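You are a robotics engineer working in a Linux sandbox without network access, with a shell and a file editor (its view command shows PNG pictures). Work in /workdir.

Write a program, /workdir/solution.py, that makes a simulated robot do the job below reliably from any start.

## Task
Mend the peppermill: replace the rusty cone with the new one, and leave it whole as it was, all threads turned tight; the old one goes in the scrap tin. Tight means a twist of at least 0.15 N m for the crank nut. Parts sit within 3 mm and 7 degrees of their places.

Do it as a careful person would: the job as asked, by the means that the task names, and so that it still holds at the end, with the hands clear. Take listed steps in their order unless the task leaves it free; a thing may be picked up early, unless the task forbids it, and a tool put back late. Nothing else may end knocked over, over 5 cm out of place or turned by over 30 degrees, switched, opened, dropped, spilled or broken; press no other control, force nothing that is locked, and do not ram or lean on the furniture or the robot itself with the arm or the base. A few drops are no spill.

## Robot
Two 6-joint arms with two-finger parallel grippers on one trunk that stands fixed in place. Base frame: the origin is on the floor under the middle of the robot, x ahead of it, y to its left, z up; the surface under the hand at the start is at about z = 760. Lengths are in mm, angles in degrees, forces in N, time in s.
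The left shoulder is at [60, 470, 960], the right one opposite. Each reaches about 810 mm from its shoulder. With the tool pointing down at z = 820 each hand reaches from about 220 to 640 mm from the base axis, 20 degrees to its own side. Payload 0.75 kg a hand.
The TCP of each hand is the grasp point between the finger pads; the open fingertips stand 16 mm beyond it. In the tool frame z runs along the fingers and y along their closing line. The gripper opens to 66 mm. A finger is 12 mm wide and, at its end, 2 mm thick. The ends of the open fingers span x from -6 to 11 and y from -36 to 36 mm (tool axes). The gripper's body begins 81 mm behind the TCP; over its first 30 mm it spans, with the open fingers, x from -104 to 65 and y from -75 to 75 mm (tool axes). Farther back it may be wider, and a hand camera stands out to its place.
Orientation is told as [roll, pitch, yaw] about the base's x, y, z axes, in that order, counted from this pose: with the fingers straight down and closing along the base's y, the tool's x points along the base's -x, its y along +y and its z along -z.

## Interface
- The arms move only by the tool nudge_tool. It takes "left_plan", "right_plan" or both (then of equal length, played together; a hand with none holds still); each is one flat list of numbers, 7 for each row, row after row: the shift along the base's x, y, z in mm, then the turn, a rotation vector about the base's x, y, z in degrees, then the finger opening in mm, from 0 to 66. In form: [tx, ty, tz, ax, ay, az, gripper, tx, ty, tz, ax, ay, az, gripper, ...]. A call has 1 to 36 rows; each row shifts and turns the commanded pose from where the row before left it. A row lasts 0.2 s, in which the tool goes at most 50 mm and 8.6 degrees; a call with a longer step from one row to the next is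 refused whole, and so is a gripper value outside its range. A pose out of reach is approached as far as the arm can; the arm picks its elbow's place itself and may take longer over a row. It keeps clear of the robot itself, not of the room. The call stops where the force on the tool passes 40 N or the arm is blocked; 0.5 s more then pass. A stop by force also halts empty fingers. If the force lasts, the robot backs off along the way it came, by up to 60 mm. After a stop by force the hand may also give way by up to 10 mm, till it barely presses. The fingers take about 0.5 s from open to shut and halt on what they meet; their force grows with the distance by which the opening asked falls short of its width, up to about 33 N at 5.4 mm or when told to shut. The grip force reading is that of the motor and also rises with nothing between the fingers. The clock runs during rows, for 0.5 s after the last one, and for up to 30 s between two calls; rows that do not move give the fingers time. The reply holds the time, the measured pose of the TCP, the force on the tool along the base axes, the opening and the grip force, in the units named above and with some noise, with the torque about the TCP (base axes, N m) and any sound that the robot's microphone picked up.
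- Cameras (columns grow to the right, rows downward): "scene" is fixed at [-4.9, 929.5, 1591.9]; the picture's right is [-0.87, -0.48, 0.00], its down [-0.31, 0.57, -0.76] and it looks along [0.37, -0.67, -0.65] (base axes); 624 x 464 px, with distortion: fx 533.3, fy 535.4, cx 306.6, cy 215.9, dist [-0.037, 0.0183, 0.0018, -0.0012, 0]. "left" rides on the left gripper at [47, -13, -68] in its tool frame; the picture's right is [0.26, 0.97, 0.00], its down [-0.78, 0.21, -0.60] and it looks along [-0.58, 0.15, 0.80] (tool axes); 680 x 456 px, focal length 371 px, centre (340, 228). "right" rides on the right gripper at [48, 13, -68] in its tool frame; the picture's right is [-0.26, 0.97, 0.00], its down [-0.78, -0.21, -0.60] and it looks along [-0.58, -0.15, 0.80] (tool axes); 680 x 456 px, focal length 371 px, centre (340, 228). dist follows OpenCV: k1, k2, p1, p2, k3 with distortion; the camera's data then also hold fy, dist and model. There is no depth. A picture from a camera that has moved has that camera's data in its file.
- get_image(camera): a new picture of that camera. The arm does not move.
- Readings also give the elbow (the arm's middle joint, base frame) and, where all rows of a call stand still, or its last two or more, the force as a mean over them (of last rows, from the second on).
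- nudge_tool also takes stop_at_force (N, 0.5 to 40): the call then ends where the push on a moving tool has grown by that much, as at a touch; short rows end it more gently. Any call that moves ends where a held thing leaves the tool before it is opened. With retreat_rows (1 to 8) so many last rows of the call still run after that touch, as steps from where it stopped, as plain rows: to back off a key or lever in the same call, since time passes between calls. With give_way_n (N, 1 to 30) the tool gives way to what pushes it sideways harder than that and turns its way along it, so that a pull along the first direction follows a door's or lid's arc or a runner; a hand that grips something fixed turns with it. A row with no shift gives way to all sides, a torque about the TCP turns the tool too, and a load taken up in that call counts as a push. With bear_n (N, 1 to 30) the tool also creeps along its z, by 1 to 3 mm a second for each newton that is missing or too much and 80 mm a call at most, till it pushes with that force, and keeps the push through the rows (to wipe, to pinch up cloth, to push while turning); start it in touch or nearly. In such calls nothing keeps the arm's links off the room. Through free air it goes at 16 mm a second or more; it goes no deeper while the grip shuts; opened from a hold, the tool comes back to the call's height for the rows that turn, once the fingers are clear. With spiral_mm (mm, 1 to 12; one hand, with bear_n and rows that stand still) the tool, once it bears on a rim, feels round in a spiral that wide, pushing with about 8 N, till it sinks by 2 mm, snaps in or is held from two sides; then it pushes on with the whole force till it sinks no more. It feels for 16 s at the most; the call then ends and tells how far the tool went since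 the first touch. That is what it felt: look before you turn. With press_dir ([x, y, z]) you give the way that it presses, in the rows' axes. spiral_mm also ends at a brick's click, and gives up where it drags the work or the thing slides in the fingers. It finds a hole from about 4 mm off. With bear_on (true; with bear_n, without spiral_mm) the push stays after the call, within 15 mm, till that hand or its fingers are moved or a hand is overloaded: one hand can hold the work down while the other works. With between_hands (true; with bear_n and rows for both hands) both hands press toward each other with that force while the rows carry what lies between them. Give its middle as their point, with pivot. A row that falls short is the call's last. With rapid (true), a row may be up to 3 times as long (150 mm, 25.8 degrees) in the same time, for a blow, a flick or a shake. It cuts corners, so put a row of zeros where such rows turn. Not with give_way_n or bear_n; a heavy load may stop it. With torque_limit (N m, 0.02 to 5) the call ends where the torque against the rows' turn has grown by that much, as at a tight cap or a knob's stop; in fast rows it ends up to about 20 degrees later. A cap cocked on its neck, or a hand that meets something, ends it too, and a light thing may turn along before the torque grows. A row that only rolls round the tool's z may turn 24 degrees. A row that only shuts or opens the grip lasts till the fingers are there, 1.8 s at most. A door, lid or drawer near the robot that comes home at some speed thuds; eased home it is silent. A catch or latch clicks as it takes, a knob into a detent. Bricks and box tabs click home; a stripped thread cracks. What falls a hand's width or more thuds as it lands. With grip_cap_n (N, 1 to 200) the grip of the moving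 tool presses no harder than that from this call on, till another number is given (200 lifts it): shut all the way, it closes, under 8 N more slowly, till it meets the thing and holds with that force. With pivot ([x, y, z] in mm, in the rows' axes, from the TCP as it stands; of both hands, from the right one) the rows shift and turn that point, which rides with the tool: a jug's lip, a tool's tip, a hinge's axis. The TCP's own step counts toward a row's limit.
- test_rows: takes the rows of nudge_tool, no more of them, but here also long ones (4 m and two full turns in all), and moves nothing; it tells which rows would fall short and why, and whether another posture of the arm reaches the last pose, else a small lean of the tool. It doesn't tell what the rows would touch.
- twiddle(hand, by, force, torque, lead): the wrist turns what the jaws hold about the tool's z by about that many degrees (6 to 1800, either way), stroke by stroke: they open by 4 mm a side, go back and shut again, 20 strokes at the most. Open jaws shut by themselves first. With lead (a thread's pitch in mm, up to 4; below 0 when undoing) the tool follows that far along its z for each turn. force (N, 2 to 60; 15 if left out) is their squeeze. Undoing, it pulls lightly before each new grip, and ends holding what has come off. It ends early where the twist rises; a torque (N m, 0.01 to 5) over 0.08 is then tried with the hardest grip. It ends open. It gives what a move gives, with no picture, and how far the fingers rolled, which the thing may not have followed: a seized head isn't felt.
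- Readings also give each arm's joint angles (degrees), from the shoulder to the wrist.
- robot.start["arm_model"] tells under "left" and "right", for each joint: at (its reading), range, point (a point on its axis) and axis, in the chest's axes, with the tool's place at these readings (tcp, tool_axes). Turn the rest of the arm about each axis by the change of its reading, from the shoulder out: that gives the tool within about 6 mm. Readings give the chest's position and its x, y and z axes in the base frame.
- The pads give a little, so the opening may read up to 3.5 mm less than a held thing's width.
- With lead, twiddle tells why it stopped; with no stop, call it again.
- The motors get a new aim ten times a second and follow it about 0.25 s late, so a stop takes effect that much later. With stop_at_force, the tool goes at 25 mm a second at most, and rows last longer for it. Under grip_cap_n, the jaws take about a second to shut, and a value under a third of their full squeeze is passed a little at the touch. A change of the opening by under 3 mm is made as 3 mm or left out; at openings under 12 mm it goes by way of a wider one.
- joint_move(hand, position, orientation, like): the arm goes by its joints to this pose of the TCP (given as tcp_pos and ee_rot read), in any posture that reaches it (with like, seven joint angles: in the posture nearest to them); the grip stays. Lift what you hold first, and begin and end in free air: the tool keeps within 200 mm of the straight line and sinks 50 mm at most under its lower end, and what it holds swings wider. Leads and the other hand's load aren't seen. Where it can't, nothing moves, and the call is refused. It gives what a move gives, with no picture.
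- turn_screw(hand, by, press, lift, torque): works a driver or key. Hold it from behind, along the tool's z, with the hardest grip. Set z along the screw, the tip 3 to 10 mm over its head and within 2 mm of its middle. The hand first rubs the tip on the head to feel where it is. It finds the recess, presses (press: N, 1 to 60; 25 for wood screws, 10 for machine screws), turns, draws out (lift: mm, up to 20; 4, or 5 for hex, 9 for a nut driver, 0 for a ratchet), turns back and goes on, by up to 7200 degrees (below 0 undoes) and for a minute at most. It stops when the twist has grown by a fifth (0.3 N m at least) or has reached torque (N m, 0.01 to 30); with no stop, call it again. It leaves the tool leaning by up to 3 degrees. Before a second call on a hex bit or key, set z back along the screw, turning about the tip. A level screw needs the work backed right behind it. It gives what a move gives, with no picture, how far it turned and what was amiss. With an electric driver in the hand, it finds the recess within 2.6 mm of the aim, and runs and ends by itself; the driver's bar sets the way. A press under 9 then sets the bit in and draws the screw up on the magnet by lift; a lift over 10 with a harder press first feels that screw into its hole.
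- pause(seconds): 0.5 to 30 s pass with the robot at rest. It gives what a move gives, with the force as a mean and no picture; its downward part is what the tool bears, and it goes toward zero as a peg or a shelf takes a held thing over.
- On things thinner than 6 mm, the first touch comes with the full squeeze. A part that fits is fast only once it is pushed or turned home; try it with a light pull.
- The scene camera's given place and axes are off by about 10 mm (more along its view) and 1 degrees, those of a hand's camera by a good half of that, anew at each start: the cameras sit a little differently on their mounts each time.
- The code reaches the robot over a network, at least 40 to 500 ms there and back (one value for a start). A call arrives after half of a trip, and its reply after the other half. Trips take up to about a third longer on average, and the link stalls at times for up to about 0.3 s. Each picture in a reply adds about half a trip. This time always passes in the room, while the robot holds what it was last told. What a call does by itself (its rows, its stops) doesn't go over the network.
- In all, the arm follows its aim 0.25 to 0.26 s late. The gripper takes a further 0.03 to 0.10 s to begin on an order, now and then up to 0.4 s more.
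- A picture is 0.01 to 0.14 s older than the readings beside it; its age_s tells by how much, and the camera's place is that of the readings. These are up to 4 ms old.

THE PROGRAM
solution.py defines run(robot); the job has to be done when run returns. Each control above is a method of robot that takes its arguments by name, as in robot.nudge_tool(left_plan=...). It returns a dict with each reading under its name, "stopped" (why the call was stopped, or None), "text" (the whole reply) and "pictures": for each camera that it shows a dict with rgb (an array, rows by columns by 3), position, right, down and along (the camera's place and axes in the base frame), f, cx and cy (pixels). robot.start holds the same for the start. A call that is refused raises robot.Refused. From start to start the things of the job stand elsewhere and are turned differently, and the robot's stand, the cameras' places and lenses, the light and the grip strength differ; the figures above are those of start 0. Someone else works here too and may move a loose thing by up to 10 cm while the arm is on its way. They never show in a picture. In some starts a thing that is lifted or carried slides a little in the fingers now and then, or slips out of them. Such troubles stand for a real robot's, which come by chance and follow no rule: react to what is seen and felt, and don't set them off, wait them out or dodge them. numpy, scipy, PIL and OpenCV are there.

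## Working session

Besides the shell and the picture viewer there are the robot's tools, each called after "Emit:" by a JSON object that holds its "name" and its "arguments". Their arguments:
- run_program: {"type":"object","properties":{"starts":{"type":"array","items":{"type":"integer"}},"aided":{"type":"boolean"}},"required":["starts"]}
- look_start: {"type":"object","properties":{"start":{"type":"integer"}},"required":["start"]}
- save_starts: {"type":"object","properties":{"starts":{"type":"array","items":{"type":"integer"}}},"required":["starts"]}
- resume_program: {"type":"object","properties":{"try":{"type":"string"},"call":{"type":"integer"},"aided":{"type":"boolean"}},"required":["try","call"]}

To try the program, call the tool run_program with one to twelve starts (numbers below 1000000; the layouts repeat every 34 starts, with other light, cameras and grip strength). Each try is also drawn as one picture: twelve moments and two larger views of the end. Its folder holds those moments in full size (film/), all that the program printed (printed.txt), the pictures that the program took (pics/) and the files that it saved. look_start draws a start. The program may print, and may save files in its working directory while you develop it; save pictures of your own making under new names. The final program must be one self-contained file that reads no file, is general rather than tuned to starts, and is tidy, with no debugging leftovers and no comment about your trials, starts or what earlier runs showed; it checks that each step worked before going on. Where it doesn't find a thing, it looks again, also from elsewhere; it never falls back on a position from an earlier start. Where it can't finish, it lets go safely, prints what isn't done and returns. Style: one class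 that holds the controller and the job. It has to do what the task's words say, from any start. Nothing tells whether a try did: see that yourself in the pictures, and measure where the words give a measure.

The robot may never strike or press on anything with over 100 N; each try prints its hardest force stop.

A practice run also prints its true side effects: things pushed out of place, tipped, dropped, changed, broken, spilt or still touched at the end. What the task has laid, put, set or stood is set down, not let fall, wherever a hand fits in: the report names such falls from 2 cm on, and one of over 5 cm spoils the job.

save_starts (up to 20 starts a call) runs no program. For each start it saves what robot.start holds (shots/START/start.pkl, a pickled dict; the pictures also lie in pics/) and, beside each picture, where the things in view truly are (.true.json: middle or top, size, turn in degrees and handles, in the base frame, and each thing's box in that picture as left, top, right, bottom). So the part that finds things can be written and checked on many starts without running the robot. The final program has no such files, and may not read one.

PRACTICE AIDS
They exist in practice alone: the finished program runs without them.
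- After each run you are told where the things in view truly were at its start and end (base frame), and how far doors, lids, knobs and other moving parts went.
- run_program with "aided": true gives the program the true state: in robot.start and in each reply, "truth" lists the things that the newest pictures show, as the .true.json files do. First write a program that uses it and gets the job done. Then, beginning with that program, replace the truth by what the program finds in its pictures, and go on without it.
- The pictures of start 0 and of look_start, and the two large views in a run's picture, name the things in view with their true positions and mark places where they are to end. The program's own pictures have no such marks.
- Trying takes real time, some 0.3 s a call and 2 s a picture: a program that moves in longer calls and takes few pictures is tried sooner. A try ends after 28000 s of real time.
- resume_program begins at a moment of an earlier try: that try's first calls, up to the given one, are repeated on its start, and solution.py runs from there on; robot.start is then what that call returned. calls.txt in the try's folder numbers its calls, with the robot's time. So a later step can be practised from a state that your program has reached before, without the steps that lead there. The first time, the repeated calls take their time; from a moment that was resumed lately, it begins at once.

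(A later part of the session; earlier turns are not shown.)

View /workdir/runs/063_start210/film.png

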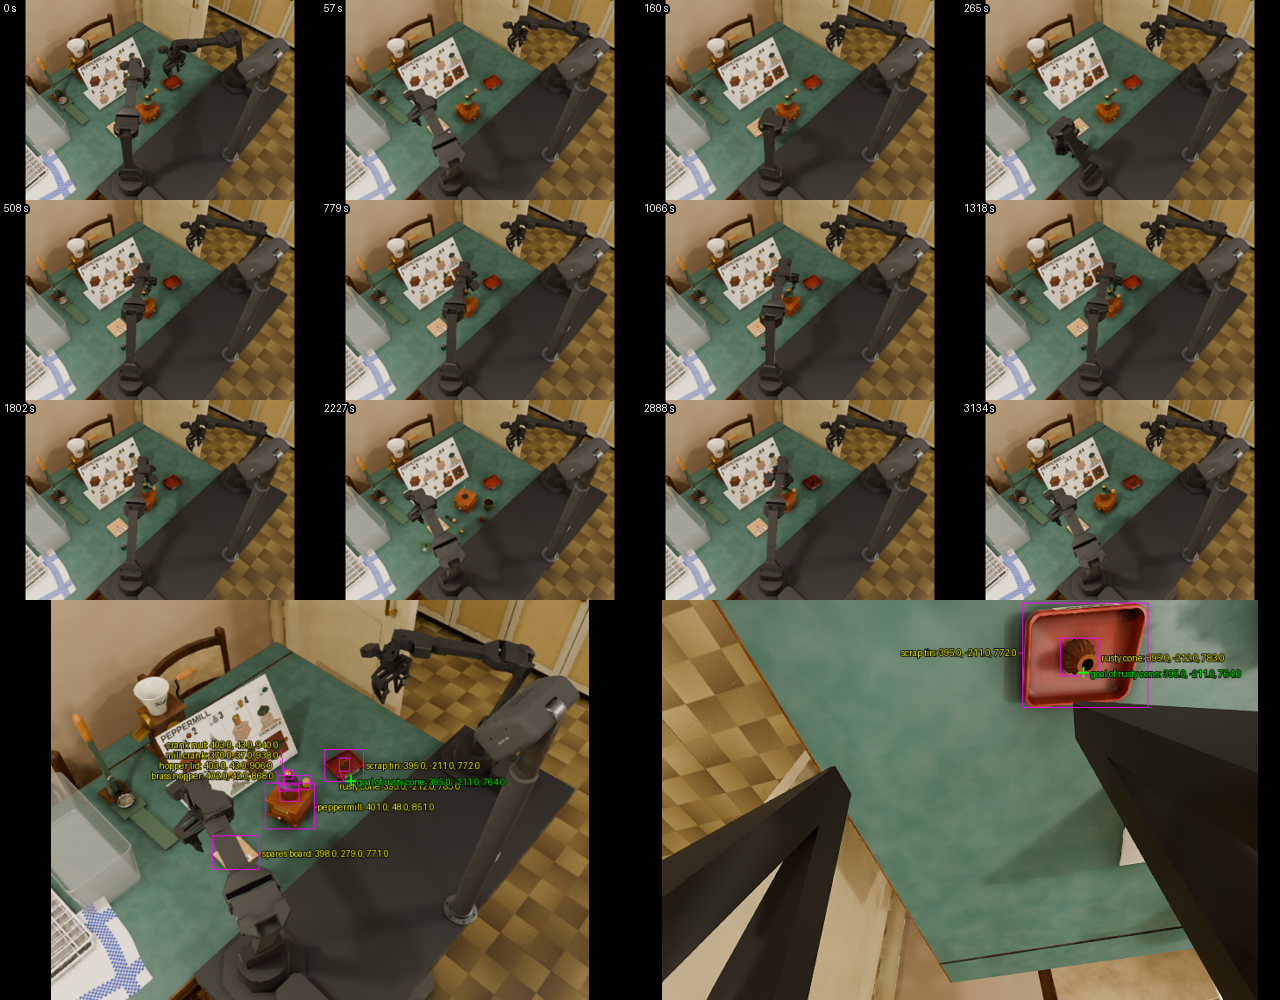

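```bash
cd /workdir && cat src/e_job.py
```

```text
    # Finding the parts

    def stands(self):
        """The things on which a part may come to rest: pose, shape and height of each."""
        return [stand for stand in ((self.board, BOARD, 10), (self.tin, TIN, 4), (self.mill, BASE, 77))
                if stand[0] is not None]

    def ground(self, point):
        """The point under this one on which a thing would rest."""
        point = np.array([*point[:2], self.table])
        for place, shape, height in self.stands():
            if distances(carry(inv(place), [point + (0, 0, 5)]), shape)[0] < 0:
                return point + (0, 0, height)
        return point

    def postures(self, name, point):
        """The ways in which a part may rest at a point."""
        return [resting(name, self.ground(point), turn([0, 0, yaw]) @ turn([tilt, 0, 0])) for tilt in PARTS[name].tilts
                for yaw in (range(0, 360, 15) if tilt % 180 or name == "crank" else (0,))]

    def judge(self, views, name):
        """A function that fits a part near a pose. A fit counts less if it sinks into the ground or floats over it, if
        little of it shows, and where the wrong colour shows inside its outline; inside another thing it counts nothing.

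        The nut has the same outline either way up, a little higher or lower, so its height counts for more."""
        part, board = PARTS[name], [] if self.board is None else placed(BOARD[:1], self.board)
        free = np.array([view.free > 0 for view in views])
        likely = free & ~np.array([plain(view, silhouette(view, board)) | unlike(view, name) for view in views])
        supports, others = self.trunk + board + placed(PLATE, self.mill), self.known(spare=name)

        def fit(start, spread=LOOSE):
            score, place = refine(views, part.shape, start, spread)
            inside = np.array([silhouette(view, part.shape, place) for view in views])
            share = (inside & likely).sum() / max((inside & free).sum(), 0.3 * inside.sum(), 1)
            height = self.headroom(carry(place, part.corners), supports, False).min()
            afloat = max(abs(height - 4) - 8, 0) + 0.4 * abs(height) * (name == "nut")
            apart = distances(middle(name, place)[None], others)[0] > 0
            return score * share * apart / (1 + (afloat / 5) ** 2), place

        return fit

    def blobs(self, view):
        """Narrows a view down to the open table, and gives the points at which something lies on it."""
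        bare, pixels = bare_table(view), np.dstack(np.indices(view.free.shape)[::-1])
        ground = on_level(view, pixels, self.table)
        near = norm(ground[..., :2] - self.arms[view.hand].points[1, :2], axis=2) < WRIST + STRETCH
        view.free &= charted(self.open, ground) & near & ~silhouette(view, self.holders(), margin=5)
        patches, count = ndimage.label(ndimage.binary_opening(~bare & (view.free > 0), iterations=2))
        found = sorted((pixels[patches == label] for label in range(1, count + 1)), key=len, reverse=True)
        return [on_level(view, patch.mean(0), self.table + 15) for patch in found[:5] if len(patch) > 60]

    def candidates(self, views, name):
        """The poses at which a part seems to lie in these views, the likeliest first."""
        shape, known, fits, places = PARTS[name].shape, self.known(spare=name), [], []
        fit = self.judge([self.aimed(view, known) for view in views], name)
        for view in (self.aimed(view, known) for view in views):
            for point in self.blobs(view):
                fits += [fit(place) for _, place in locate(view, shape, self.postures(name, point), 45, LOOSE, 2)]
        for stand, _, height in self.stands():
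            points = carry(stand, list(product((-28, 28), (-28, 28), (height,))))
            higher = [body for body in known if body.ends[..., 2].max() > points[0, 2] + 3]
            views = [self.aimed(view, higher) for view in views]
            fit, guesses = self.judge(views, name), [guess for point in points for guess in self.postures(name, point)]
            shown = [covering(view, view.free > 0, points, 50).mean() for view in views]
            for view in (views[k] for k in np.argsort(shown)[-2:] if shown[k] > 0.5):
                fits += [fit(place) for _, place in locate(view, shape, guesses, 45, LOOSE, 5)]
        for score, place in sorted(fits, key=SCORE, reverse=True):
            if score > 0.05 and all(norm(middle(name, place) - middle(name, other)) > 35 for other in places):
                places.append(place)
        return places[:3]

    def close_views(self, hand, name, guess):
        """Two close pictures of a part, from the sides where the least of it is hidden; what hides it is left out."""
        point, points = middle(name, guess), carry(guess, PARTS[name].corners[::3])
        others, views = self.known(spare=name), []
        targets = [self.vantage(hand, point, 125, swing, lean) for swing, lean in SIDES]
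        targets = [target for target in targets if self.reaches(hand, target)] or targets[:2]
        merits = np.array([min(self.in_sight(hand, target, points, others), 0.9) - 0.005 * rank
                           - target[2, 3] / 700 for rank, target in enumerate(targets)])
        eyes = np.array([carry(target, self.arms[hand].mount[:3, 3]) for target in targets])
        for _ in range(2):
            best = merits.argmax()
            views.append(self.aimed(self.look_from(hand, targets[best]),
                                    [body for body in others if hidden(points, eyes[best], [body]).any()]))
            merits -= np.maximum(1 - norm(eyes - eyes[best], axis=1) / 70, 0)
        return views

    def examine(self, hand, name, guess):
        """Looks closely at where a part is thought to be; gives the best fit with its score."""
        part, views = PARTS[name], self.close_views(hand, name, guess)
        fit = self.judge(views, name)
        fits = [fit(guess, (3, 3, 2, 2, 2, 6))]
        if fits[0][0] < part.sure + 0.14 or slant(guess) > 8:
            guesses = [guess] + self.postures(name, middle(name, guess))
            fits += [fit(place) for view in views for _, place in locate(view, part.shape, guesses, 55, LOOSE, 5)]
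        if name == "nut":
            fits.append(fit(max(fits, key=SCORE)[1] @ NUT_OVERTURNED))
        score, place = max(fits, key=SCORE)
        self.note("examine", name, score, place)
        return score, upright(place[:3, 3], bearing(place[:, 0])) if slant(place) < 8 else place

    def guesses(self, hand, name):
        """Where a part may be: where it last was, then round there or round the board, then anywhere on the table."""
        if name in self.places:
            yield self.places[name]
        near = self.places.pop(name, self.board if name == "new cone" else None)
        if near is not None:
            yield from self.candidates([self.watch(hand, near[:3, 3], 235, swing) for swing in (-60, 0, 55)], name)
        views = self.sweep(hand, self.setbacks)
        if hand == LEFT:
            self.spot_board(views)
        yield from self.candidates(views, name)

    def find(self, hand, name):
        """Examines guess after guess till a fit is beyond doubt, and takes the best.

        A fit counts less where the hand came for the part in vain."""
        self.set_gap(hand, OPEN)
        fits, sure = [], PARTS[name].sure
        for guess in self.guesses(hand, name):
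            score, place = self.examine(hand, name, guess)
            if score > sure:
                fits.append((score * 0.85 ** sum(norm(place[:3, 3] - point) < 15 for point in self.misses), place))
                if fits[-1][0] > 1.25 * sure:
                    break
        if not fits:
            raise Trouble(f"the {name} was not found")
        self.places[name] = max(fits, key=SCORE)[1]

    def seek(self, name):
        """Looks for a part with the nearer hand, then with the other."""
        hand = RIGHT if name in self.places and self.places[name][1, 3] < 0 else LEFT
        try:
            self.find(hand, name)
        except Trouble:
            self.find(OTHER[hand], name)

    def find_tin(self):
        self.set_gap(RIGHT, OPEN)
        for attempt in range(3):
            if self.tin is not None:
                views = [self.watch(RIGHT, self.tin[:3, 3], 170, swing) for swing in (-25, 25)]
                score, tin = refine(views, TIN, self.tin, (6, 6, 2, 1, 1, 5))
                self.note("tin", "", score, tin)
                if score > SURE:
                    self.tin = tin
                    return
            self.spot_tin(self.sweep(RIGHT, attempt))
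        raise Trouble("the tin was not found")

    def track_mill(self, view, turns=(0,)):
        """Follows the mill from where it was last seen, trying these turns, unless a held part hides it."""
        arm, loose = self.arms[view.hand], [name for name in ("crank", "nut") if name in self.fitted]
        covers = [body for name in loose for body in placed(PARTS[name].shape, self.part_on_mill(name))]
        covers += placed(PARTS[arm.held].shape, self.tool(view.hand) @ arm.grip) if arm.held else []
        view, shape = self.aimed(view, covers), self.mill_shape(without=loose)
        if arm.held == "hopper" and (self.tool(view.hand) @ arm.grip - self.mill)[2, 3] > PIN_TOP - 30:
            view.free |= np.all([silhouette(view, [rim], self.tool(view.hand) @ arm.grip) for rim in BORE], axis=0)
        score, place = max((refine([view], shape, self.mill @ upright((0, 0, 0), yaw), (3, 3, 1.5, 0.4, 0.4, 2),
                                   shown=0.1 if arm.held else 0.3) for yaw in turns), key=SCORE)
        if score < SURE and arm.held and contour(view, shape, self.mill)[3].mean() < 0.1:
            return
        if score < SURE:
            score, place = locate(view, shape, [self.mill @ upright((0, 0, 0), yaw) for yaw in (-15, 0, 15)], 70,
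                                  (10, 10, 2, 0.4, 0.4, 8))[0]
        self.note("mill", "", score, place)
        if score < SURE - 0.06:
            raise Trouble("the mill is not where it was")
        self.mill = upright(carry(place, (0, 0, 165)) - (0, 0, 165), bearing(place[:, 0]))

    def find_mill(self):
        for attempt in range(3):
            try:
                return self.track_mill(self.watch(LEFT, carry(self.mill, (0, 0, 95)), 260), ANY_TURN)
            except Trouble:
                yaw = bearing(self.mill[:, 0])
                self.spot_mill(self.sweep(LEFT, attempt))
                self.mill = upright(self.mill[:3, 3], yaw + wrapped(bearing(self.mill[:, 0]) - yaw, 90))
                self.home = self.mill[:3, 3]
        raise Trouble("the mill was not found")

    def sight_on_shaft(self, view, name, heights):
        """How far over its seat a part is on the shaft, trying these heights; None if it isn't seen there.

        A fit below the seat counts less, for there it follows the edges of the part beneath."""
        spread = (0.5, 0.5, 2, 2, 4, 5) if name == "crank" else (0.4, 0.4, 2, 1.5, 1.5, 1)
        seat = raised(self.mill, PARTS[name].seat)
        score, place = max((refine([view], PARTS[name].shape, raised(seat, height) @ droop, spread, (6, 3, 3))
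                            for height in heights for droop in DROOPS[:3 if name == "crank" else 1]), key=SCORE)
        self.note("shaft", name, score, place)
        height = place[2, 3] - seat[2, 3]
        return height if score / (1 + min(height + 1, 0) ** 2 / 2) > 0.85 * PARTS[name].sure else None

    def measure_grip(self, view):
        """Finds how the held part lies in the fingers, where it may slide and pivot; tells whether it was seen.

        A round part has much the same outline from several sides, so a fit counts less the more it has moved."""
        arm, tool = self.arms[view.hand], self.tool(view.hand)
        shape, guess = PARTS[arm.held].shape, tool @ arm.grip
        pivots = [tool @ pose((0, 0, PINCH), turn([0, tilt, 0])) @ pose((0, 0, -PINCH)) @ arm.grip
                  for tilt in range(-30, 31, 10)]
        fits = [(0.92 * score, place) for score, place in locate(view, shape, pivots, 30, (4, 4, 4, 8, 8, 8), 7)]
        fits.append(refine([view], shape, guess, (1.5, 1.5, 2, 4, 4, 3)))
        score, place = max(fits, key=lambda fit: fit[0] / (1 + (slant(inv(guess) @ fit[1]) / 45) ** 2))
        self.note("grip", arm.held, score, place)
        if score > PARTS[arm.held].sure:
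            arm.grip = inv(tool) @ place
        return score > PARTS[arm.held].sure

    # Handling the parts

    def seating(self, name, grip, grace):
        """The hand's pose that puts a part on its seat, facing outward if the part is round; None if there is none."""
        part = PARTS[name]
        outward = self.radial(LEFT, self.mill[:3, 3]) + 90 - bearing((self.mill @ inv(grip))[:, 1])
        for yaw in (0,) if name == "crank" else outward + np.array(sorted(range(-180, 180, 15), key=abs)):
            target = self.mill @ upright((0, 0, part.seat), yaw) @ inv(grip)
            if all(self.reaches(LEFT, raised(target, height), grace) for height in (PIN_TOP + 10 - part.seat, 0)):
                return target
        return None

    def suits_mill(self, name, grasp, grace=0):
        """Whether a part can be put on the shaft with this grasp."""
        return (slant(grasp) > 180 - SHAFT_LEAN - max(grace, 0) and girth(name, grasp) == PARTS[name].holds[0][2]
                and self.seating(name, inv(grasp), grace) is not None)

    def grasps(self, hand, name, place, holds):
        """The poses of the hand, in the part's frame, that pinch it at these holds, the easiest first.

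        A pose counts as harder if the part cannot be stood up from it, or if one like it has just failed."""
        standing, radial = slant(place) < 8, self.radial(hand, place[:3, 3])
        yaws = np.arange(0, 360, 15) + radial - bearing(place[:, 0]) * standing
        leans = (0, 4, 8, 12, 16, 22, 30, 38, 46) if standing else (0, 15, 30, 45, 60, 70, *range(90, 181, 15))

        def effort(grasp):
            target, lean = place @ grasp, (180 - slant(grasp)) * (standing or name != "old cone")
            return (lean + 180 - slant(target) + abs(wrapped(bearing(target[:, 1]) - 90 - radial)) / 8
                    + 60 * abs(target[2, 1]) + (200 + lean) * (lean > PARTS[name].topple + WRIST_TILT + 3)
                    + sum(max(40 - norm(difference(target, failed)), 0) for failed in self.blocked))

        grasps = [grasping(hold, yaw, lean * side) for hold in holds for lean in leans for side in (1, -1)
                  for yaw in ((0, 180) if name == "crank" and not hold[0] else yaws)]
        ends = [grasping_ends(name, yaw, side) for yaw in yaws for side in (1, -1) if name != "crank"]
        rough = grasping_round(name, place) if name == "nut" and not standing else []
        return [grasp for group in (grasps, ends, rough) for grasp in sorted(group, key=effort)
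                if slant(place @ grasp) > 120]

    def choose_grasp(self, hand, name, place, anyhow=False):
< truncated lines 250-403 >
...T):
        self.pick(hand, name)
        self.park(hand)

    def can_take(self, hand, name):
        return name in self.places and self.choose_grasp(hand, name, self.places[name], anyhow=True) is not None

    def bring(self, name):
        """Has the other hand bring a loose part over, if the hand that needs it cannot get at it."""
        hand, self.handled = PARTS[name].hand, name
        if name not in self.fitted and not self.can_take(hand, name):
            self.seek(name)
            if not self.can_take(hand, name) and self.can_take(OTHER[hand], name):
                self.stand_aside(name, OTHER[hand])

    def slip_on(self, name):
        """Lets the held part down the shaft on to its seat; where it is held up, it is tried a little to the side."""
        arm, part = self.arms[LEFT], PARTS[name]
        rest, height = THREAD * (name == "nut"), PIN_TOP + 6 - part.seat
        self.travel(LEFT, raised(self.seating(name, arm.grip, GRACE), height + 6))
        for offset in FEELERS:
            self.check_hold(LEFT)
            view = self.look(LEFT)
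            seen = self.measure_grip(view)
            self.track_mill(view)
            target = self.seating(name, arm.grip, GRACE)
            if target is None or not seen:
                raise Trouble(f"the {name} lies askew in the fingers")
            target = pose(offset) @ target
            self.settle(LEFT, raised(target, height), 0.5, 2.5)
            self.note("aimed", name, 0, raised(target, height))
            stops = [step - part.seat - 5 for step in part.steps if rest + 5 < step - part.seat < height + 3]
            stuck = self.lower(LEFT, target, stops + [rest - 1.5])
            self.note("lowered", name, stuck or 0, target)
            if stuck is None or stuck < rest + 4.5:
                self.release(LEFT)
                self.fitted[name] = rest
                self.move(LEFT, raised(target, rest + 35))
                return
            height = stuck + 3
            self.move(LEFT, raised(target, height), touching=True)
        raise Trouble(f"the {name} does not go down the shaft")

    def inspect(self, name):
        """Looks whether a part is on the shaft, and how far over its seat."""
        self.fitted.pop(name, None)
        view = self.watch(LEFT, carry(self.mill, (0, 0, PARTS[name].seat + 10)), 240,
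                          (0, 35, -35)[self.setbacks % 3], 10)
        heights = np.arange(0, PIN_TOP + 2 - PARTS[name].seat, 4)
        height = self.sight_on_shaft(view, name, heights)
        if height is not None:
            self.fitted[name] = height
        self.track_mill(view)
        if height is not None:
            height = self.sight_on_shaft(view, name, [height])
            self.fitted[name] = height if height is None or height > 3.5 or name == "nut" else 0.0
        if self.fitted.get(name) is None:
            self.fitted.pop(name, None)
        return self.fitted.get(name)

    # The nut

    def over_nut(self, roll):
        """The hand's pose for turning the nut, as upright as the arm's reach allows, with the last joint at roll.

        It is a little toward the mill's first place, so that stroke after stroke does not walk the mill away."""
        drift = (self.mill[:3, 3] - self.home) * (1, 1, 0)
        place = pose(-drift * min(0.1, 1 / (norm(drift) + 1e-9))) @ self.part_on_mill("nut")
        yaw = self.radial(LEFT, place[:3, 3])
        for lean in range(12):
            target = pointing(carry(place, (0, 0, 12)), yaw, lean) @ pose((0, 0, -PINCH))
            if norm(self.outreach(LEFT, target)) < STRETCH + 4:
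                break
        return shifted(target, np.array([0, 0, 0, 0, 0, self.joints_for(LEFT, target)[5] - roll]))

    def grip_nut(self, roll):
        """Takes the nut, clear of the crank, with the last joint at roll, having looked at how high it stands.

        A grip beside the nut's axis would swing the mill round, and is taken anew."""
        self.move(LEFT, self.over_nut(roll), stride=20)
        view = self.look(LEFT)
        self.track_mill(view)
        height = self.sight_on_shaft(view, "nut", [self.fitted["nut"]])
        if height is None:
            raise Trouble("the nut is not seen on the shaft")
        self.fitted["nut"] = max(height, 0)
        for within in (1.1, 1.2, 1.4, 1.7, 2.5):
            self.settle(LEFT, self.over_nut(roll), 0.6, 1.6)
            gripped = self.pinch(LEFT, NUT_WIDTH)
            self.note("nut", "", height, self.over_nut(roll))
            off = carry(inv(self.over_nut(roll)) @ self.tool(LEFT), (0, 0, PINCH))
            if gripped and abs(off[0]) < within and -4 < off[2] - PINCH < 3:
                return
            self.release(LEFT)
        raise Trouble("the fingers missed the nut")

    def bear_down(self):
        """Presses the mill on to the table by its nut, so that it does not turn along.

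        The shoulder and the elbow alone do that, for the wrist would also push sideways."""
        arm = self.arms[LEFT]
        sag = self.slack(LEFT, arm.joints)[0]
        self.send(LEFT, [kinematics(arm, arm.joints + sag - 1.5 * (sag - arm.bias) * (0, 1, 1, 0, 0, 0))[0]] * 2)

    def approach_nut(self):
        self.handled = "nut"
        self.set_gap(LEFT, opening(NUT_WIDTH))
        self.travel(LEFT, raised(self.over_nut(0), 30))
        self.track_mill(self.look(LEFT))
        self.move(LEFT, raised(self.over_nut(0), 22))
        self.settle(LEFT, raised(self.over_nut(0), 22), 1.5, 4)
        if self.lower(LEFT, self.over_nut(0), (8, 0)) is not None:
            raise Trouble("the fingers met something on their way to the nut")

    def leave_nut(self):
        self.move(LEFT, self.over_nut(0), stride=20)
        self.move(LEFT, raised(self.over_nut(0), 30))

    def unscrew(self):
        """Breaks the nut loose by two short turns, and runs it up the thread.

        It stops with the stroke that frees the nut, for a free nut that is turned on the pin may bind there."""
        self.approach_nut()
        left = (THREAD - self.fitted["nut"]) / PITCH * 360 + OVERRUN
        for angle in (25, 85) if self.fitted["nut"] < 1 else ():
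            self.grip_nut(wrapped(self.arms[LEFT].joints[5], FACET))
            self.bear_down()
            self.roll(LEFT, -angle, PITCH * angle / 360)
            self.note("moments", "", 0, [self.reply["left_moment"][2]])
            self.release(LEFT)
            left -= angle
        for _ in range(max(round(left / STROKE), 1)):
            self.grip_nut(-STROKE / 2)
            self.roll(LEFT, -STROKE, PITCH * STROKE / 360)
            self.release(LEFT)
            self.fitted["nut"] = min(self.fitted["nut"] + PITCH * STROKE / 360, THREAD)
        if self.fitted["nut"] < THREAD - 1.5:
            raise Trouble("the nut does not come up the thread")
        self.fitted["nut"], self.unscrewed = THREAD, True
        self.leave_nut()
        view = self.watch(LEFT, carry(self.mill, (0, 0, 165)), 270)
        self.track_mill(view, ANY_TURN)
        self.face_crank([view])

    def twist(self, angle):
        """Turns the nut on by a step, and gives the moment against that."""
        self.roll(LEFT, angle, -PITCH * angle / 360)
        return self.reply["left_moment"][2]

    def screw(self):
        """Screws the nut down, in small steps toward the end, till it resists; then tightens it."""
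        self.approach_nut()
        moments, start = [], self.fitted["nut"]
        for stroke in range(14):
            self.grip_nut(STROKE / 2)
            if stroke == 5 and self.fitted["nut"] > max(start - 1.5, THREAD / 2):
                self.release(LEFT)
                self.leave_nut()
                self.put_on("nut")
                raise Trouble("the nut does not catch the thread")
            steps, seated = 6 if self.fitted["nut"] > 2.6 else 18, False
            for _ in range(steps):
                moments.append(self.twist(STROKE / steps))
                seated = moments[-1] > min(np.median(moments), IDLE) + 0.1
                if seated:
                    break
            self.note("moments", "", 0, moments[-steps:])
            self.release(LEFT)
            if not seated:
                self.fitted["nut"] = max(self.fitted["nut"] - PITCH * STROKE / 360, 0)
            elif any(self.tighten(min(np.median(moments), IDLE)) > enough for enough in (FIRM - 0.03, TIGHT, TIGHT)):
                self.tight = self.fitted["nut"] < 2.5
                self.leave_nut()
                if self.tight:
                    return
                break
        raise Trouble("the nut does not come tight on its seat")

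    def tighten(self, idle):
        """Takes the seated nut by its flats and turns it on till it is firm or the pads slip; gives the twist borne."""
        self.grip_nut(wrapped(self.arms[LEFT].joints[5] + 3, FACET) + FACET)
        start = self.tool(LEFT)[:3, 3]
        self.bear_down()
        moments = [self.twist(4) - idle for _ in range(2)]
        for _ in range(10):
            moments.append(self.twist(4) - idle)
            self.borne = np.mean(sorted(moments)[-3:])
            slipping = self.borne > max(TIGHT, moments[-1] + 0.06) or norm(self.tool(LEFT)[:3, 3] - start) > 3.5
            if self.borne > FIRM or slipping:
                break
        self.note("moments", "", norm(self.tool(LEFT)[:3, 3] - start), moments)
        self.release(LEFT)
        return self.borne

    # The job

    def scrap(self):
        """The right hand puts the old cone in the tin."""
        name = "old cone"
        self.bring(name)
        if not self.in_tin(self.places[name]):
            self.find_tin()
            self.pick(RIGHT, name)
            self.set_down(RIGHT, self.spot_in_tin())
        self.find(RIGHT, name)
        self.find_tin()
        self.scrapped = self.in_tin(self.places[name])

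    def in_tin(self, place):
        return self.tin is not None and (np.abs(carry(inv(self.tin), middle("old cone", place))) < (45, 35, 35)).all()

    def spot_in_tin(self):
        """A pose in the tin for the held cone: upright if the grip allows it, else as it lies in an upright hand."""
        arm, solids = self.arms[RIGHT], self.obstacles(spare=["tin"])
        grasp, radial = inv(arm.grip), self.radial(RIGHT, self.tin[:3, 3])
        for level in (turn([0, 0, 90 - bearing(grasp[:, 1])]), DOWN @ arm.grip[:3, :3]):
            for lean, swing in product((0, 8, 16, 30), (0, 45, -45, 90, -90, 180)):
                rotation = turn(heading(radial - 90) * lean) @ turn([0, 0, radial + swing]) @ level
                place = resting("old cone", self.ground(self.tin[:3, 3]), rotation)
                if slant(place @ grasp) > 145 and self.fits(RIGHT, place @ grasp, opening(arm.width), solids):
                    return raised(place, 4)
        raise Trouble("the hand cannot reach into the tin")

    def take_apart(self):
        top = max(self.fitted, key=["old cone", *STACK].index)
        if top == "nut" and not self.unscrewed:
            self.unscrew()
        else:
            self.stand_aside(top)

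    def seated(self, name):
        return self.fitted.get(name, np.inf) <= (THREAD + 3 if name == "nut" else 0)

    def put_on(self, name):
        """Fits a part; one that can't be taken in a way that suits the mill is first stood up somewhere else."""
        self.bring(name)
        self.pick(LEFT, name)
        grip = self.arms[LEFT].grip
        if not self.suits_mill(name, inv(grip), GRACE / 2):
            self.shun(self.tool(LEFT) @ grip)
            return self.park(LEFT)
        self.slip_on(name)
        if self.inspect(name) is None:
            self.places[name] = self.part_on_mill(name)
        if not self.seated(name):
            raise Trouble(f"the {name} is not on its seat")

    def next_step(self):
        """What has to be done next, or None."""
        if "old cone" in self.fitted:
            if "new cone" not in self.places:
                return lambda: self.find(LEFT, "new cone")
            if slant(self.places["new cone"]) > 8:
                return lambda: self.stand_aside("new cone")
            return self.take_apart
        if not self.scrapped:
            return self.scrap
        for name in STACK:
            if not self.seated(name):
                return lambda: self.put_on(name)
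        return None if self.tight else self.screw

    def empty_hand(self, hand):
        """Stands aside what the hand still holds and lifts it clear; notes where a part that slipped out was lost."""
        arm = self.arms[hand]
        if arm.held and not self.holds(hand):
            self.places[arm.held], arm.held = upright(self.ground(self.tool(hand)[:3, 3])), None
        if arm.held:
            self.park(hand)
        elif arm.gap == 0:
            self.release(hand)
        self.lift(hand, np.clip(self.table + 250 - self.tool(hand)[2, 3], 0, 60))
        self.set_gap(hand, OPEN)

    def recover(self):
        """Empties the hand and looks at the mill again, where the part last handled may be; makes room if need be."""
        self.empty_hand(self.busy)
        self.find_mill()
        name, other, self.in_the_way = self.handled, self.in_the_way, None
        if name and norm((self.places.get(name, self.mill) - self.mill)[:2, 3]) < 40 and not (
                name == "new cone" and "old cone" in self.fitted):
            if self.inspect(name) is not None:
                self.places.pop(name, None)
        if other and other != "old cone":
            self.stand_aside(other)

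    def withdraw(self):
        """Lets go of everything and takes the hands away."""
        for _ in range(3):
            try:
                self.empty_hand(self.busy)
                return self.travel(self.busy, ASIDE[self.busy])
            except Trouble as trouble:
                print(f"While withdrawing: {trouble}.")

    def undone(self):
        missing = [f"the {name} is not in its place" for name in STACK if not self.seated(name)]
        return (["the old cone is not in the tin"] * (not self.scrapped) + missing
                + ["the nut is not tightened"] * (not self.tight))

    def mend(self):
        """Works step by step; after a setback it takes stock and goes on from there."""
        step = self.survey
        for _ in range(4 * PATIENCE):
            try:
                step()
                step = self.next_step()
            except (Trouble, ValueError) as trouble:
                self.note("trouble", str(trouble), 0, None)
                print(f"Setback: {trouble}.")
                self.setbacks += 1
                step = self.recover if self.ready else self.survey
            if step is None or self.setbacks > PATIENCE:
                break
        self.withdraw()
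        if self.undone():
            print("Not done: " + "; ".join(self.undone()) + ".")
        else:
            print(f"The peppermill is mended; its nut bore a twist of {self.borne:.2f} N m.")

    def note(self, *a):
        pass


def run(robot):
    Mender(robot).mend()
```

```bash
cd /workdir && sed -n 248,405p src/e_job.py
```

```text
    def choose_grasp(self, hand, name, place, anyhow=False):
        """The easiest pose for the hand in the part's frame, or None. Unless any will do, it is one that suits the
        mill, if possible with reach to spare, for the part never lies in the fingers quite as planned."""
        on_shaft, holds = name in self.fitted, PARTS[name].holds
        rise = PIN_TOP + 10 - (place[2, 3] - self.mill[2, 3]) if on_shaft else 35
        fitting = not (anyhow or on_shaft or name == "old cone" or slant(place) > 8)
        grasps = self.grasps(hand, name, place, holds if anyhow or slant(place) > 60 else holds[:1])
        grasps = [grasp for grasp in grasps if not on_shaft or slant(grasp) > 180 - SHAFT_LEAN]
        for boldness in range(4 if anyhow else 2):
            solids = self.obstacles([name] + ["mill"] * on_shaft + ["board", "tin"] * (boldness > 1))
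            for spare, grasp in product((2 * GRACE, GRACE, 0) if fitting else (0,), grasps):
                if (self.fits(hand, place @ grasp, opening(girth(name, grasp)), solids, rise, not boldness,
                              1 if boldness < 3 else 0.15)
                        and straddles(name, place, grasp) and (not fitting or self.suits_mill(name, grasp, -spare))):
                    return grasp
        return None

    def spots(self, hand, name, tilt, room):
        """The poses on the bare table at which the hand can leave what it holds, so tilted and with this much room,
        the handiest first. What is meant for the other hand goes between the arms."""
        arm, part = self.arms[hand], PARTS[name]
        grasp, solids, neighbours = inv(arm.grip), self.obstacles(), self.obstacles(spare=["board", "tin"])
        points = self.cells(0)[::4, ::4][self.room[::4, ::4] > 28]
        points = points[distances(points + (0, 0, 10), neighbours) > room + 12]
        own, taker = (norm(points[:, :2] - self.arms[each].points[1, :2], axis=1) for each in (hand, part.hand))
        effort = norm((points - self.tool(hand)[:3, 3])[:, :2], axis=1) - 2 * np.minimum(charted(self.room, points), 70)
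        effort += 0.6 * own + 3 * np.maximum(own - 520, 0) if hand == part.hand else 10 * np.maximum(own, taker)
        axis = np.cross(grasp[:3, 2], (0, 0, -1))
        tilted = turn(axis / (norm(axis) + 1e-9) * tilt)
        for point in points[np.argsort(effort)][:300]:
            for swing in (0, 45, -45, 90, -90, 135, -135, 180):
                yaw = self.radial(hand, point) + swing - (bearing(grasp[:, 1]) - 90)
                place = resting(name, point, turn([0, 0, yaw]) @ tilted)
                corners = carry(place, part.corners[::3])
                if (charted(self.room, corners).min() > 14 and distances(corners, solids).min() > 10
                        and distances(corners, neighbours).min() > room
                        and self.fits(hand, raised(place @ grasp, 4), opening(arm.width), solids)):
                    yield place
                    if tilt <= part.topple:
                        break

    def shun(self, place):
        """Strikes a spot off the chart, so that nothing is left there again."""
        self.room[norm(CELLS - place[:2, 3], axis=2) < 25] = 0

    def choose_spot(self, hand, name):
        """Where to leave the held part: upright if the grip allows it, else so that the next grip is a better one."""
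        part, lean, fallback = PARTS[name], 180 - slant(self.arms[hand].grip), None
        tilts = [np.clip(lean - WRIST_TILT, 0, part.topple)] if lean < part.topple + WRIST_TILT + 7 else []
        tilts += [tilt for tilt in part.tilts if tilt > part.topple and abs(tilt - lean) < WRIST_TILT + 13] + [lean]
        for tilt, room in product(tilts, (55, 35)):
            for place in islice(self.spots(hand, name, tilt, room), 24):
                if tilt <= part.topple and hand == part.hand:
                    return place
                again = self.choose_grasp(part.hand, name, place)
                if again is not None and (hand != part.hand
                                          or 180 - slant(again) < max(part.topple + WRIST_TILT + 3, lean - 25)):
                    return place
                fallback = place if fallback is None else fallback
        if fallback is None:
            raise Trouble(f"there is no room for the {name}")
        return fallback

    def pick(self, hand, name):
        """Takes a part from the table or off the shaft."""
        arm, part, on_shaft = self.arms[hand], PARTS[name], name in self.fitted
        self.handled = name
        if not on_shaft:
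            self.find(hand, name)
        place = self.part_on_mill(name) if on_shaft else self.places[name]
        grasp = self.choose_grasp(hand, name, place)
        grasp = self.choose_grasp(hand, name, place, anyhow=True) if grasp is None else grasp
        if grasp is None:
            gaps = {other: norm((at - place)[:2, 3]) for other, at in self.places.items() if other != name}
            self.in_the_way = min((other for other in gaps if gaps[other] < 140), key=gaps.get, default=None)
            raise Trouble(f"the hand cannot get at the {name}")
        self.set_gap(hand, opening(girth(name, grasp)))
        self.travel(hand, raised(place @ grasp, 35))
        view = self.look(hand)
        if on_shaft:
            self.track_mill(view)
            place = self.part_on_mill(name)
        else:
            score, place = refine([view], part.shape, place, (2, 2, 0.7, 0.5, 0.5, 2))
            self.note("hover", name, score, place)
            if score < part.sure:
                self.misses.append(place[:3, 3])
                raise Trouble(f"the {name} is not where it was")
        target = place @ grasp
        self.move(hand, raised(target, 20))
        self.settle(hand, raised(target, 20), 1.5, 4)
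        self.blocked.append(target)
        if self.lower(hand, target, (8, 0)) is not None:
            raise Trouble(f"the fingers met something on their way to the {name}")
        self.settle(hand, target, 0.9, 1.6)
        if not self.pinch(hand, girth(name, grasp)):
            raise Trouble(f"the fingers missed the {name}")
        self.blocked = []
        self.note("closed", name, 0, target)
        arm.held, arm.grip = name, inv(self.tool(hand)) @ place
        self.places.pop(name, None)
        if on_shaft:
            self.draw_off(name, target)
        else:
            self.move(hand, raised(target, 18))
        self.check_hold(hand)
        self.measure_grip(self.look(hand))

    def draw_off(self, name, target):
        """Lifts the held part off the shaft. If the mill comes along with the nut, it is set down again."""
        height, hung = self.fitted.pop(name), inv(self.tool(LEFT)) @ self.mill
        self.move(LEFT, raised(target, 7), stride=4, touching=True)
        self.move(LEFT, raised(target, PIN_TOP + 10 - PARTS[name].seat - height))
        if name == "nut":
            view, shape = self.look(LEFT), self.mill_shape(without=["crank"])
            stayed, came = (refine([view], shape, place, (3, 3, 1.5, 1.5, 1.5, 3))[0]
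                            for place in (self.mill, self.tool(LEFT) @ hung))
            self.note("moments", "", 0, [stayed, came])
            if came > stayed + 0.05:
                self.move(LEFT, raised(target, -2), stride=3, touching=True)
                self.release(LEFT)
                self.fitted[name], self.unscrewed = height, False
                raise Trouble("the nut is still fast on the thread")

    def check_hold(self, hand):
        if not self.holds(hand):
            raise Trouble(f"the {self.arms[hand].held} has slipped out of the fingers")

    def set_down(self, hand, place):
        """Stands the held part at a pose and takes the hand away; one that isn't seen in the hand is felt down."""
        arm = self.arms[hand]
        name = arm.held
        self.travel(hand, raised(place, 25) @ inv(arm.grip))
        self.check_hold(hand)
        target, seen = place @ inv(arm.grip), self.measure_grip(self.look(hand))
        if seen and slant(inv(place) @ target @ arm.grip) < 15:
            target = place @ inv(arm.grip)
        else:
            place = resting(name, self.ground(place[:3, 3]), (target @ arm.grip)[:3, :3])
            target = place @ inv(arm.grip)
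        self.settle(hand, raised(target, 18), 2.5, 4)
        stuck = self.lower(hand, target, (5, -1) if seen else range(12, -13, -4))
        self.note("down", name, stuck or 0, target)
        if seen and stuck is not None and stuck > 7:
            self.shun(place)
            raise Trouble(f"something is in the way of the {name}")
        self.release(hand)
        rights = slant(place) < PARTS[name].topple + 2
        self.places[name] = upright(self.ground(place[:3, 3]), bearing(place[:, 0])) if rights else place
        self.move(hand, raised(target, 30))

    def park(self, hand):
        self.set_down(hand, self.choose_spot(hand, self.arms[hand].held))

    def stand_aside(self, name, hand=LEFT):
        self.pick(hand, name)
        self.park(hand)
```

```bash
cd /workdir && sed -n 1,330p src/d_job.py
```

```text
# Looking: the poses from which the table is surveyed, where a hand waits, the swings and leans for a close look,
# the score at which the fit of a large thing is believed, how far a loose part may be from a guess, and the turns
# at which the square mill is tried when it may have been pushed round.

SURVEY = {LEFT: [pointing((330, y, 1060), 0, -20) for y in (560, 360, 170, 30)],
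          RIGHT: [pointing((340, y, 1060), 0, -20) for y in (-310, -180, -50)]}
ASIDE = {LEFT: pointing((320, 380, 1060), 0), RIGHT: pointing((320, -330, 1060), 0)}
SIDES = [(-30, 0), (30, 14), *product((0, -60, 60, -90, 90, -125, 125), (0, -18, 14))]
SURE = 0.36
LOOSE = (10, 10, 6, 12, 12, 12)
ANY_TURN = range(-40, 50, 10)

# Handling: the parts from the bottom up, how far the hand may lean at the table and at the shaft, how much of its
# ease it may give up for a part that sits a little askew, and the offsets at which a part that is held up is tried.

STACK = ["new cone", "hopper", "lid", "crank", "nut"]
WRIST_TILT = 42
SHAFT_LEAN = 27
GRACE = 4
FEELERS = [np.zeros(3)] * 2 + [size * heading(yaw + 45 * size) for size in (1, 2) for yaw in (0, 180, 90, 270)]
PATIENCE = 20

# The nut is turned in strokes, and undone by OVERRUN past the thread's end. Of the moment that is read, in N m, up
# to IDLE is the wrist's own friction; beyond that, TIGHT is the least that is accepted and FIRM is the aim.

STROKE = 270
OVERRUN = 110
IDLE = 0.16
TIGHT = 0.24
FIRM = 0.31


class Trouble(Exception):
    """A step did not work out; another attempt may."""


class Mender:
    """The controller of both arms and the job. The left hand works on the mill, the right one serves the tin."""

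    def __init__(self, robot):
        self.robot = robot
        self.reply = robot.start
        self.arms = {hand: self.read_arm(hand) for hand in (LEFT, RIGHT)}
        self.trunk = placed(TRUNK, pose(self.reply["chest position"]))
        self.table = 760.0
        self.mill = self.home = self.board = self.tin = None
        self.fitted = dict.fromkeys(["old cone", "hopper", "lid", "crank", "nut"], 0.0)
        self.places, self.misses, self.blocked = {}, [], []
        self.ready = self.unscrewed = self.scrapped = self.tight = False
        self.setbacks, self.borne = 0, 0.0
        self.handled = self.in_the_way = None
        self.busy = RIGHT
        self.room = np.zeros(CELLS.shape[:2])
        self.walls = np.zeros(CELLS.shape[:2])
        self.leeway = np.full(CELLS.shape[:2], np.inf)
        self.open = np.zeros(CELLS.shape[:2], bool)

    # The arms

    def read_arm(self, hand):
        model, chest = self.reply["arm_model"][hand], np.array(self.reply["chest position"])
        axes = np.array(model["axis"])[JOINTS]
        arm = SimpleNamespace(axes=axes / norm(axes, axis=1, keepdims=True),
                              points=np.array(model["point"])[JOINTS] + chest, rest=np.array(model["at"])[JOINTS],
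                              limits=np.array(model["range"])[JOINTS].T,
                              tool=pose(chest + model["tcp"], rigid(model["tool_axes"])), offsets=np.zeros(6),
                              base=np.eye(4), doubt=4, bias=np.zeros(6), gap=OPEN, mount=MOUNT[hand],
                              nod=np.eye(4), command=self.read_tool(hand), held=None, grip=None, width=0)
        arm.joints = solve_joints(arm, self.read_tool(hand), arm.rest)
        return arm

    def read_tool(self, hand):
        return told_pose(self.reply[hand + "_tcp_pos"], self.reply[hand + "_ee_rot"])

    def take_reply(self, reply):
        self.reply = reply
        for hand, arm in self.arms.items():
            arm.joints = solve_joints(arm, self.read_tool(hand), np.array(reply[hand + "_joint angles"])[JOINTS])

    def tool(self, hand, joints=None):
        """Where the hand truly is at these joint readings, by the calibration."""
        arm = self.arms[hand]
        return arm.base @ kinematics(arm, (arm.joints if joints is None else joints) + arm.offsets)[0]

    def joints_for(self, hand, target, near=None):
        arm = self.arms[hand]
        if near is None:
            radial = self.radial(hand, target[:3, 3])
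            near = np.array([-radial, 15, 80, 0, 80, wrapped(bearing(target[:, 1]) - 90 - radial)])
        joints = solve_joints(arm, inv(arm.base) @ target, near + arm.offsets) - arm.offsets
        return np.append(joints[:5], wrapped(joints[5]))

    def beside(self, hand, target, joints):
        """The joint angles for a pose that lie next to these, as far as the joints' ends allow."""
        end, (low, high) = self.joints_for(hand, self.drawn_in(hand, target), joints), self.arms[hand].limits
        return np.clip(joints + wrapped(end - joints), low + 4, high - 4)

    def radial(self, hand, point):
        return bearing(np.asarray(point)[:2] - self.arms[hand].points[1, :2])

    def outreach(self, hand, target):
        """The line from the shoulder to the wrist."""
        arm = self.arms[hand]
        return carry(target, (0, 0, -WRIST)) - carry(arm.base, arm.points[1])

    def drawn_in(self, hand, target):
        """The pose, brought toward the shoulder as far as the arm's length asks."""
        line = self.outreach(hand, target)
        excess = norm(line[:2]) - np.sqrt(max(STRETCH ** 2 - line[2] ** 2, 0))
        return pose(-heading(bearing(line)) * max(excess, 0)) @ target

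    def reaches(self, hand, target, grace=0):
        """Whether the arm takes this pose with ease: off its joints' ends and off a straight elbow or wrist.

        It may come nearer to these by grace, in mm or degrees; below zero, it has to stay farther off."""
        if norm(self.outreach(hand, target)) > STRETCH + 0.1 + grace:
            return False
        joints, (low, high) = self.joints_for(hand, target), self.arms[hand].limits
        return bool(norm(difference(self.tool(hand, joints), target)) < 0.1 and abs(joints[3]) < 80 + grace
                    and joints[4] > 20 - grace and np.minimum(joints - low, high - joints).min() > 10 - grace)

    def anchor(self, hand):
        """Commands the present pose outright, so that the command is known exactly."""
        arm = self.arms[hand]
        here = self.holding_command(hand)
        position = here[:3, 3].round(1).tolist()
        orientation = Rotation.from_matrix(here[:3, :3] @ DOWN).as_euler("xyz", degrees=True).round(1).tolist()
        try:
            self.take_reply(self.robot.joint_move(hand=hand, position=position, orientation=orientation))
            arm.command = told_pose(position, orientation)
        except self.robot.Refused:
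            arm.command = self.read_tool(hand)

    def send(self, hand, commands, pace=8):
        """Sends commanded poses as rows, each turning by pace degrees at the most, rounded as the robot rounds."""
        arm, rows = self.arms[hand], []
        for command in commands:
            step = difference(command, arm.command)
            for left in range(int(max(norm(step[:3]) / 48, norm(step[3:]) / pace)) + 1, 0, -1):
                row = difference(command, arm.command) / left
                row = np.append(row[:3].round(1), row[3:].round(2))
                rows.append(row.tolist() + [float(arm.gap)])
                arm.command = advanced(arm.command, row)
        for first in range(0, len(rows), 36):
            try:
                self.take_reply(self.robot.nudge_tool(**{hand + "_plan": sum(rows[first:first + 36], [])}))
                reason = self.reply["stopped"] or "a pose was out of reach" * ("out of reach" in self.reply["text"])
            except self.robot.Refused as refusal:
                reason = f"the move was refused: {refusal}"
            if reason:
                self.anchor(hand)
                raise Trouble(reason)

    def slack(self, hand, joints):
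        """How far the command of each joint has to lead it to bear the arm's weight, and to overcome friction."""
        arm = self.arms[hand]
        tool, jacobian = kinematics(arm, joints)
        sag = SOFTNESS * (jacobian[2] - np.cross(np.radians(jacobian[3:].T), tool[:3, 2] * HAND_MIDDLE)[:, 2])
        return sag + arm.bias, PLAY + GEAR_LOSS * np.abs(sag)

    def holding_command(self, hand):
        arm = self.arms[hand]
        return kinematics(arm, arm.joints + self.slack(hand, arm.joints)[0])[0]

    def follow(self, hand, path, touching=False):
        """Leads the joints along a path, each commanded past its friction on the side that it moves to."""
        arm = self.arms[hand]
        side, last, commands = np.zeros(6), arm.joints.copy(), []
        for index, joints in enumerate(path):
            way = path[min(index + 1, len(path) - 1)] - last
            moving = np.abs(way) > LEAST_STEP
            side[moving], last[moving] = np.sign(way)[moving], joints[moving]
            sag, play = self.slack(hand, joints)
            commands.append(kinematics(arm, joints + sag + side * play)[0])
        self.send(hand, commands + commands[-1:] * 2)
        if not touching:
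            excess = solve_joints(arm, arm.command, arm.joints) - arm.joints - sag
            arm.bias = arm.bias + excess - np.clip(excess, -play - STICTION, play + STICTION)

    def relax(self, hand):
        """Lets the command ask for no more than staying here."""
        self.send(hand, [self.holding_command(hand)])

    def line(self, hand, joints, end, stride):
        """Joint angles that lead the hand on a straight line from one posture to another, within the joints' ends."""
        unrolled, (low, high) = np.array([1, 1, 1, 1, 1, 0]), self.arms[hand].limits
        start, near = self.tool(hand, joints * unrolled), joints * unrolled
        step = difference(self.tool(hand, end * unrolled), start)
        turning = norm(step[3:]) + abs(end[5] - joints[5])
        count = int(max(norm(step[:3]) / stride, turning / 7.5)) + 1
        path = []
        for share in np.arange(1, count + 1) / count:
            near = self.joints_for(hand, advanced(start, step * share), near)
            path.append(near + (1 - unrolled) * (joints + (end - joints) * share))
        return list(np.clip(path, low + 4, high - 4))

    def move(self, hand, target, stride=8, touching=False):
        target = self.drawn_in(hand, target) if norm(self.outreach(hand, target)) > STRETCH + 8 else target
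        self.follow(hand, self.line(hand, self.arms[hand].joints, self.joints_for(hand, target), stride), touching)

    def lift(self, hand, height):
        joints = self.arms[hand].joints
        self.follow(hand, self.line(hand, joints, self.beside(hand, raised(self.tool(hand), height), joints), 8))

    def settle(self, hand, target, within=0.7, height=2.0):
        """Corrects the hand's pose. The wrist makes the steps that are too small for the big joints; where it would
        stick, it goes too far and comes back."""
        arm = self.arms[hand]
        weights = np.array([1, 1, within / height, 0.5, 0.5, 0.5])
        for attempt in range(8):
            error = difference(target, self.tool(hand))
            self.note("settle", hand, attempt, error)
            if norm(error[:2]) < within * (1 + attempt / 12) and abs(error[2]) < height and norm(error[3:]) < 1.3:
                break
            jacobian = kinematics(arm, arm.joints)[1]
            step = np.linalg.solve(jacobian, error)
            free = (np.abs(step) > LEAST_STEP) | (np.arange(6) > 2)
            step[:] = 0
            step[free] = np.linalg.lstsq(jacobian[:, free] * weights[:, None], error * weights, rcond=None)[0]
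            step[np.abs(step) < LEAST_STEP] = 0
            goal = arm.joints + step * min(1, 4 / max(np.abs(step).max(), 4))
            kick = np.sign(step) * KICK * (np.abs(step) < KICK)
            self.follow(hand, [goal + kick, goal + kick, goal + kick, goal] if kick.any() else [goal])

    def lower(self, hand, target, heights):
        """Goes down through these heights over a pose; gives the one at which something holds it up, or None."""
        for height in heights:
            for lead in (0, 2.5, 5):
                self.move(hand, raised(target, height - lead), stride=6, touching=True)
                reached = self.tool(hand)[2, 3] - target[2, 3]
                if reached < height + 2.5:
                    break
                if lead == 5 or self.reply[hand + "_ft_force"][2] > (9 if lead else 12):
                    return reached
        return None

    def roll(self, hand, angle, rise=0.0):
        """Turns the hand about its own axis, clockwise as seen from the wrist."""
        start, count = self.arms[hand].command, int(abs(angle) / 20) + 1
        self.send(hand, [shifted(start, np.array([0, 0, -rise, 0, 0, angle]) * (k + 1) / count)
                         for k in range(count)], pace=24)

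    def set_gap(self, hand, gap):
        arm = self.arms[hand]
        arm.gap = gap
        self.send(hand, [arm.command] * 2)

    def holds(self, hand):
        arm = self.arms[hand]
        return arm.gap == 0 and abs(self.reply[hand + "_finger_gap"] + 1 - arm.width) < 3.5 + arm.width / 20

    def pinch(self, hand, width):
        """Shuts the fingers; tells whether they hold something of this width."""
        self.relax(hand)
        self.set_gap(hand, 0)
        self.arms[hand].width = width
        return self.holds(hand)

    def release(self, hand):
        self.relax(hand)
        self.set_gap(hand, opening(max(self.arms[hand].width, self.reply[hand + "_finger_gap"])))
        self.arms[hand].held = None

    # Keeping clear of things

    def obstacles(self, spare=()):
        solids = self.trunk + [body for name, place in self.places.items() if name not in spare
                               for body in placed(PARTS[name].shape, place)]
        mill = [body for name, shape in ENVELOPES.items() for body in shape
                if name not in self.places and name != self.arms[LEFT].held]
        for name, shape, place in (("board", BOARD, self.board), ("tin", TIN, self.tin), ("mill", mill, self.mill)):
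            solids += placed(shape, place) if place is not None and name not in spare else []
        return solids

    def headroom(self, points, solids, sheer=True):
        """How far each point is from the table, from these solids, and from the large things at the table's back.

        These are taken to rise sheer, or else to lean away as the leaflet does."""
        height, wall = points[:, 2] - self.table, charted(self.walls, points)
        room = np.minimum(np.where(wall > 0, (height - wall) / 2, height), distances(points, solids))
        return np.minimum(room, np.maximum(charted(self.leeway, points), height - WALL)) if sheer else room

    def fits(self, hand, target, gap, solids, rise=40, sheer=True, care=1.0):
        """Whether the hand can come down to this pose from above, with that share of the usual room."""
        points, need = hand_skin(gap)
        poses = (target, raised(target, rise))
        return (all((self.headroom(carry(place, points), solids, sheer) >= care * need).all() for place in poses)
                and all(self.reaches(hand, place) for place in poses)
                and self.headroom(self.forearm(hand, target), solids, sheer).min() > 32)

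    def forearm(self, hand, target):
        """Points on the forearm's axis, from the wrist toward the elbow."""
        arm = self.arms[hand]
        axis = kinematics(arm, self.joints_for(hand, target))[1][3:, 3]
        axis = axis * np.sign(arm.axes[3] @ (arm.points[2] - arm.points[4]))
        return carry(target, (0, 0, -WRIST)) + np.arange(0, 250, 20)[:, None] * axis

    def clears(self, hand, place, solids, margin):
        """Whether the hand, and what it holds, has this much room to spare at a pose."""
        arm = self.arms[hand]
        points, need = hand_skin(max(arm.gap, self.reply[hand + "_finger_gap"]))
        if arm.held:
            load = carry(arm.grip, PARTS[arm.held].corners[::3])
            points, need = np.vstack([points, load]), np.append(need, np.zeros(len(load)))
        return (self.headroom(carry(place, points), solids) > need + margin).all()

    def travel(self, hand, target):
        """Goes up, across and down to a pose, at the lowest level at which the hand and its load pass over all.

        The other hand first makes way."""
        if self.busy != hand:
            self.travel(self.busy, ASIDE[self.busy])
        self.busy = hand
        arm, solids = self.arms[hand], self.obstacles()
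        start, target = self.tool(hand), self.drawn_in(hand, target)
        lowest, end = max(start[2, 3], target[2, 3]), self.joints_for(hand, target)
        for level in np.arange(lowest, max(self.table + 350, lowest + 1), 15):
            up, over = (self.beside(hand, raised(place, level - place[2, 3]), joints)
                        for place, joints in ((start, arm.joints), (target, end)))
            across = self.line(hand, up, over, 35)
            if all(self.clears(hand, self.tool(hand, joints), solids, 18) for joints in across[:-1]):
                break
        arm.bias = arm.bias / 2
        self.follow(hand, self.line(hand, arm.joints, up, 30) + across + self.line(hand, over, end, 20))

    # Seeing

    def look(self, hand):
        view = prepare(self.robot.get_image(camera=hand)["pictures"][hand], np.eye(4))
        view.hand, view.joints, view.gap = hand, self.arms[hand].joints, self.reply[hand + "_finger_gap"]
```

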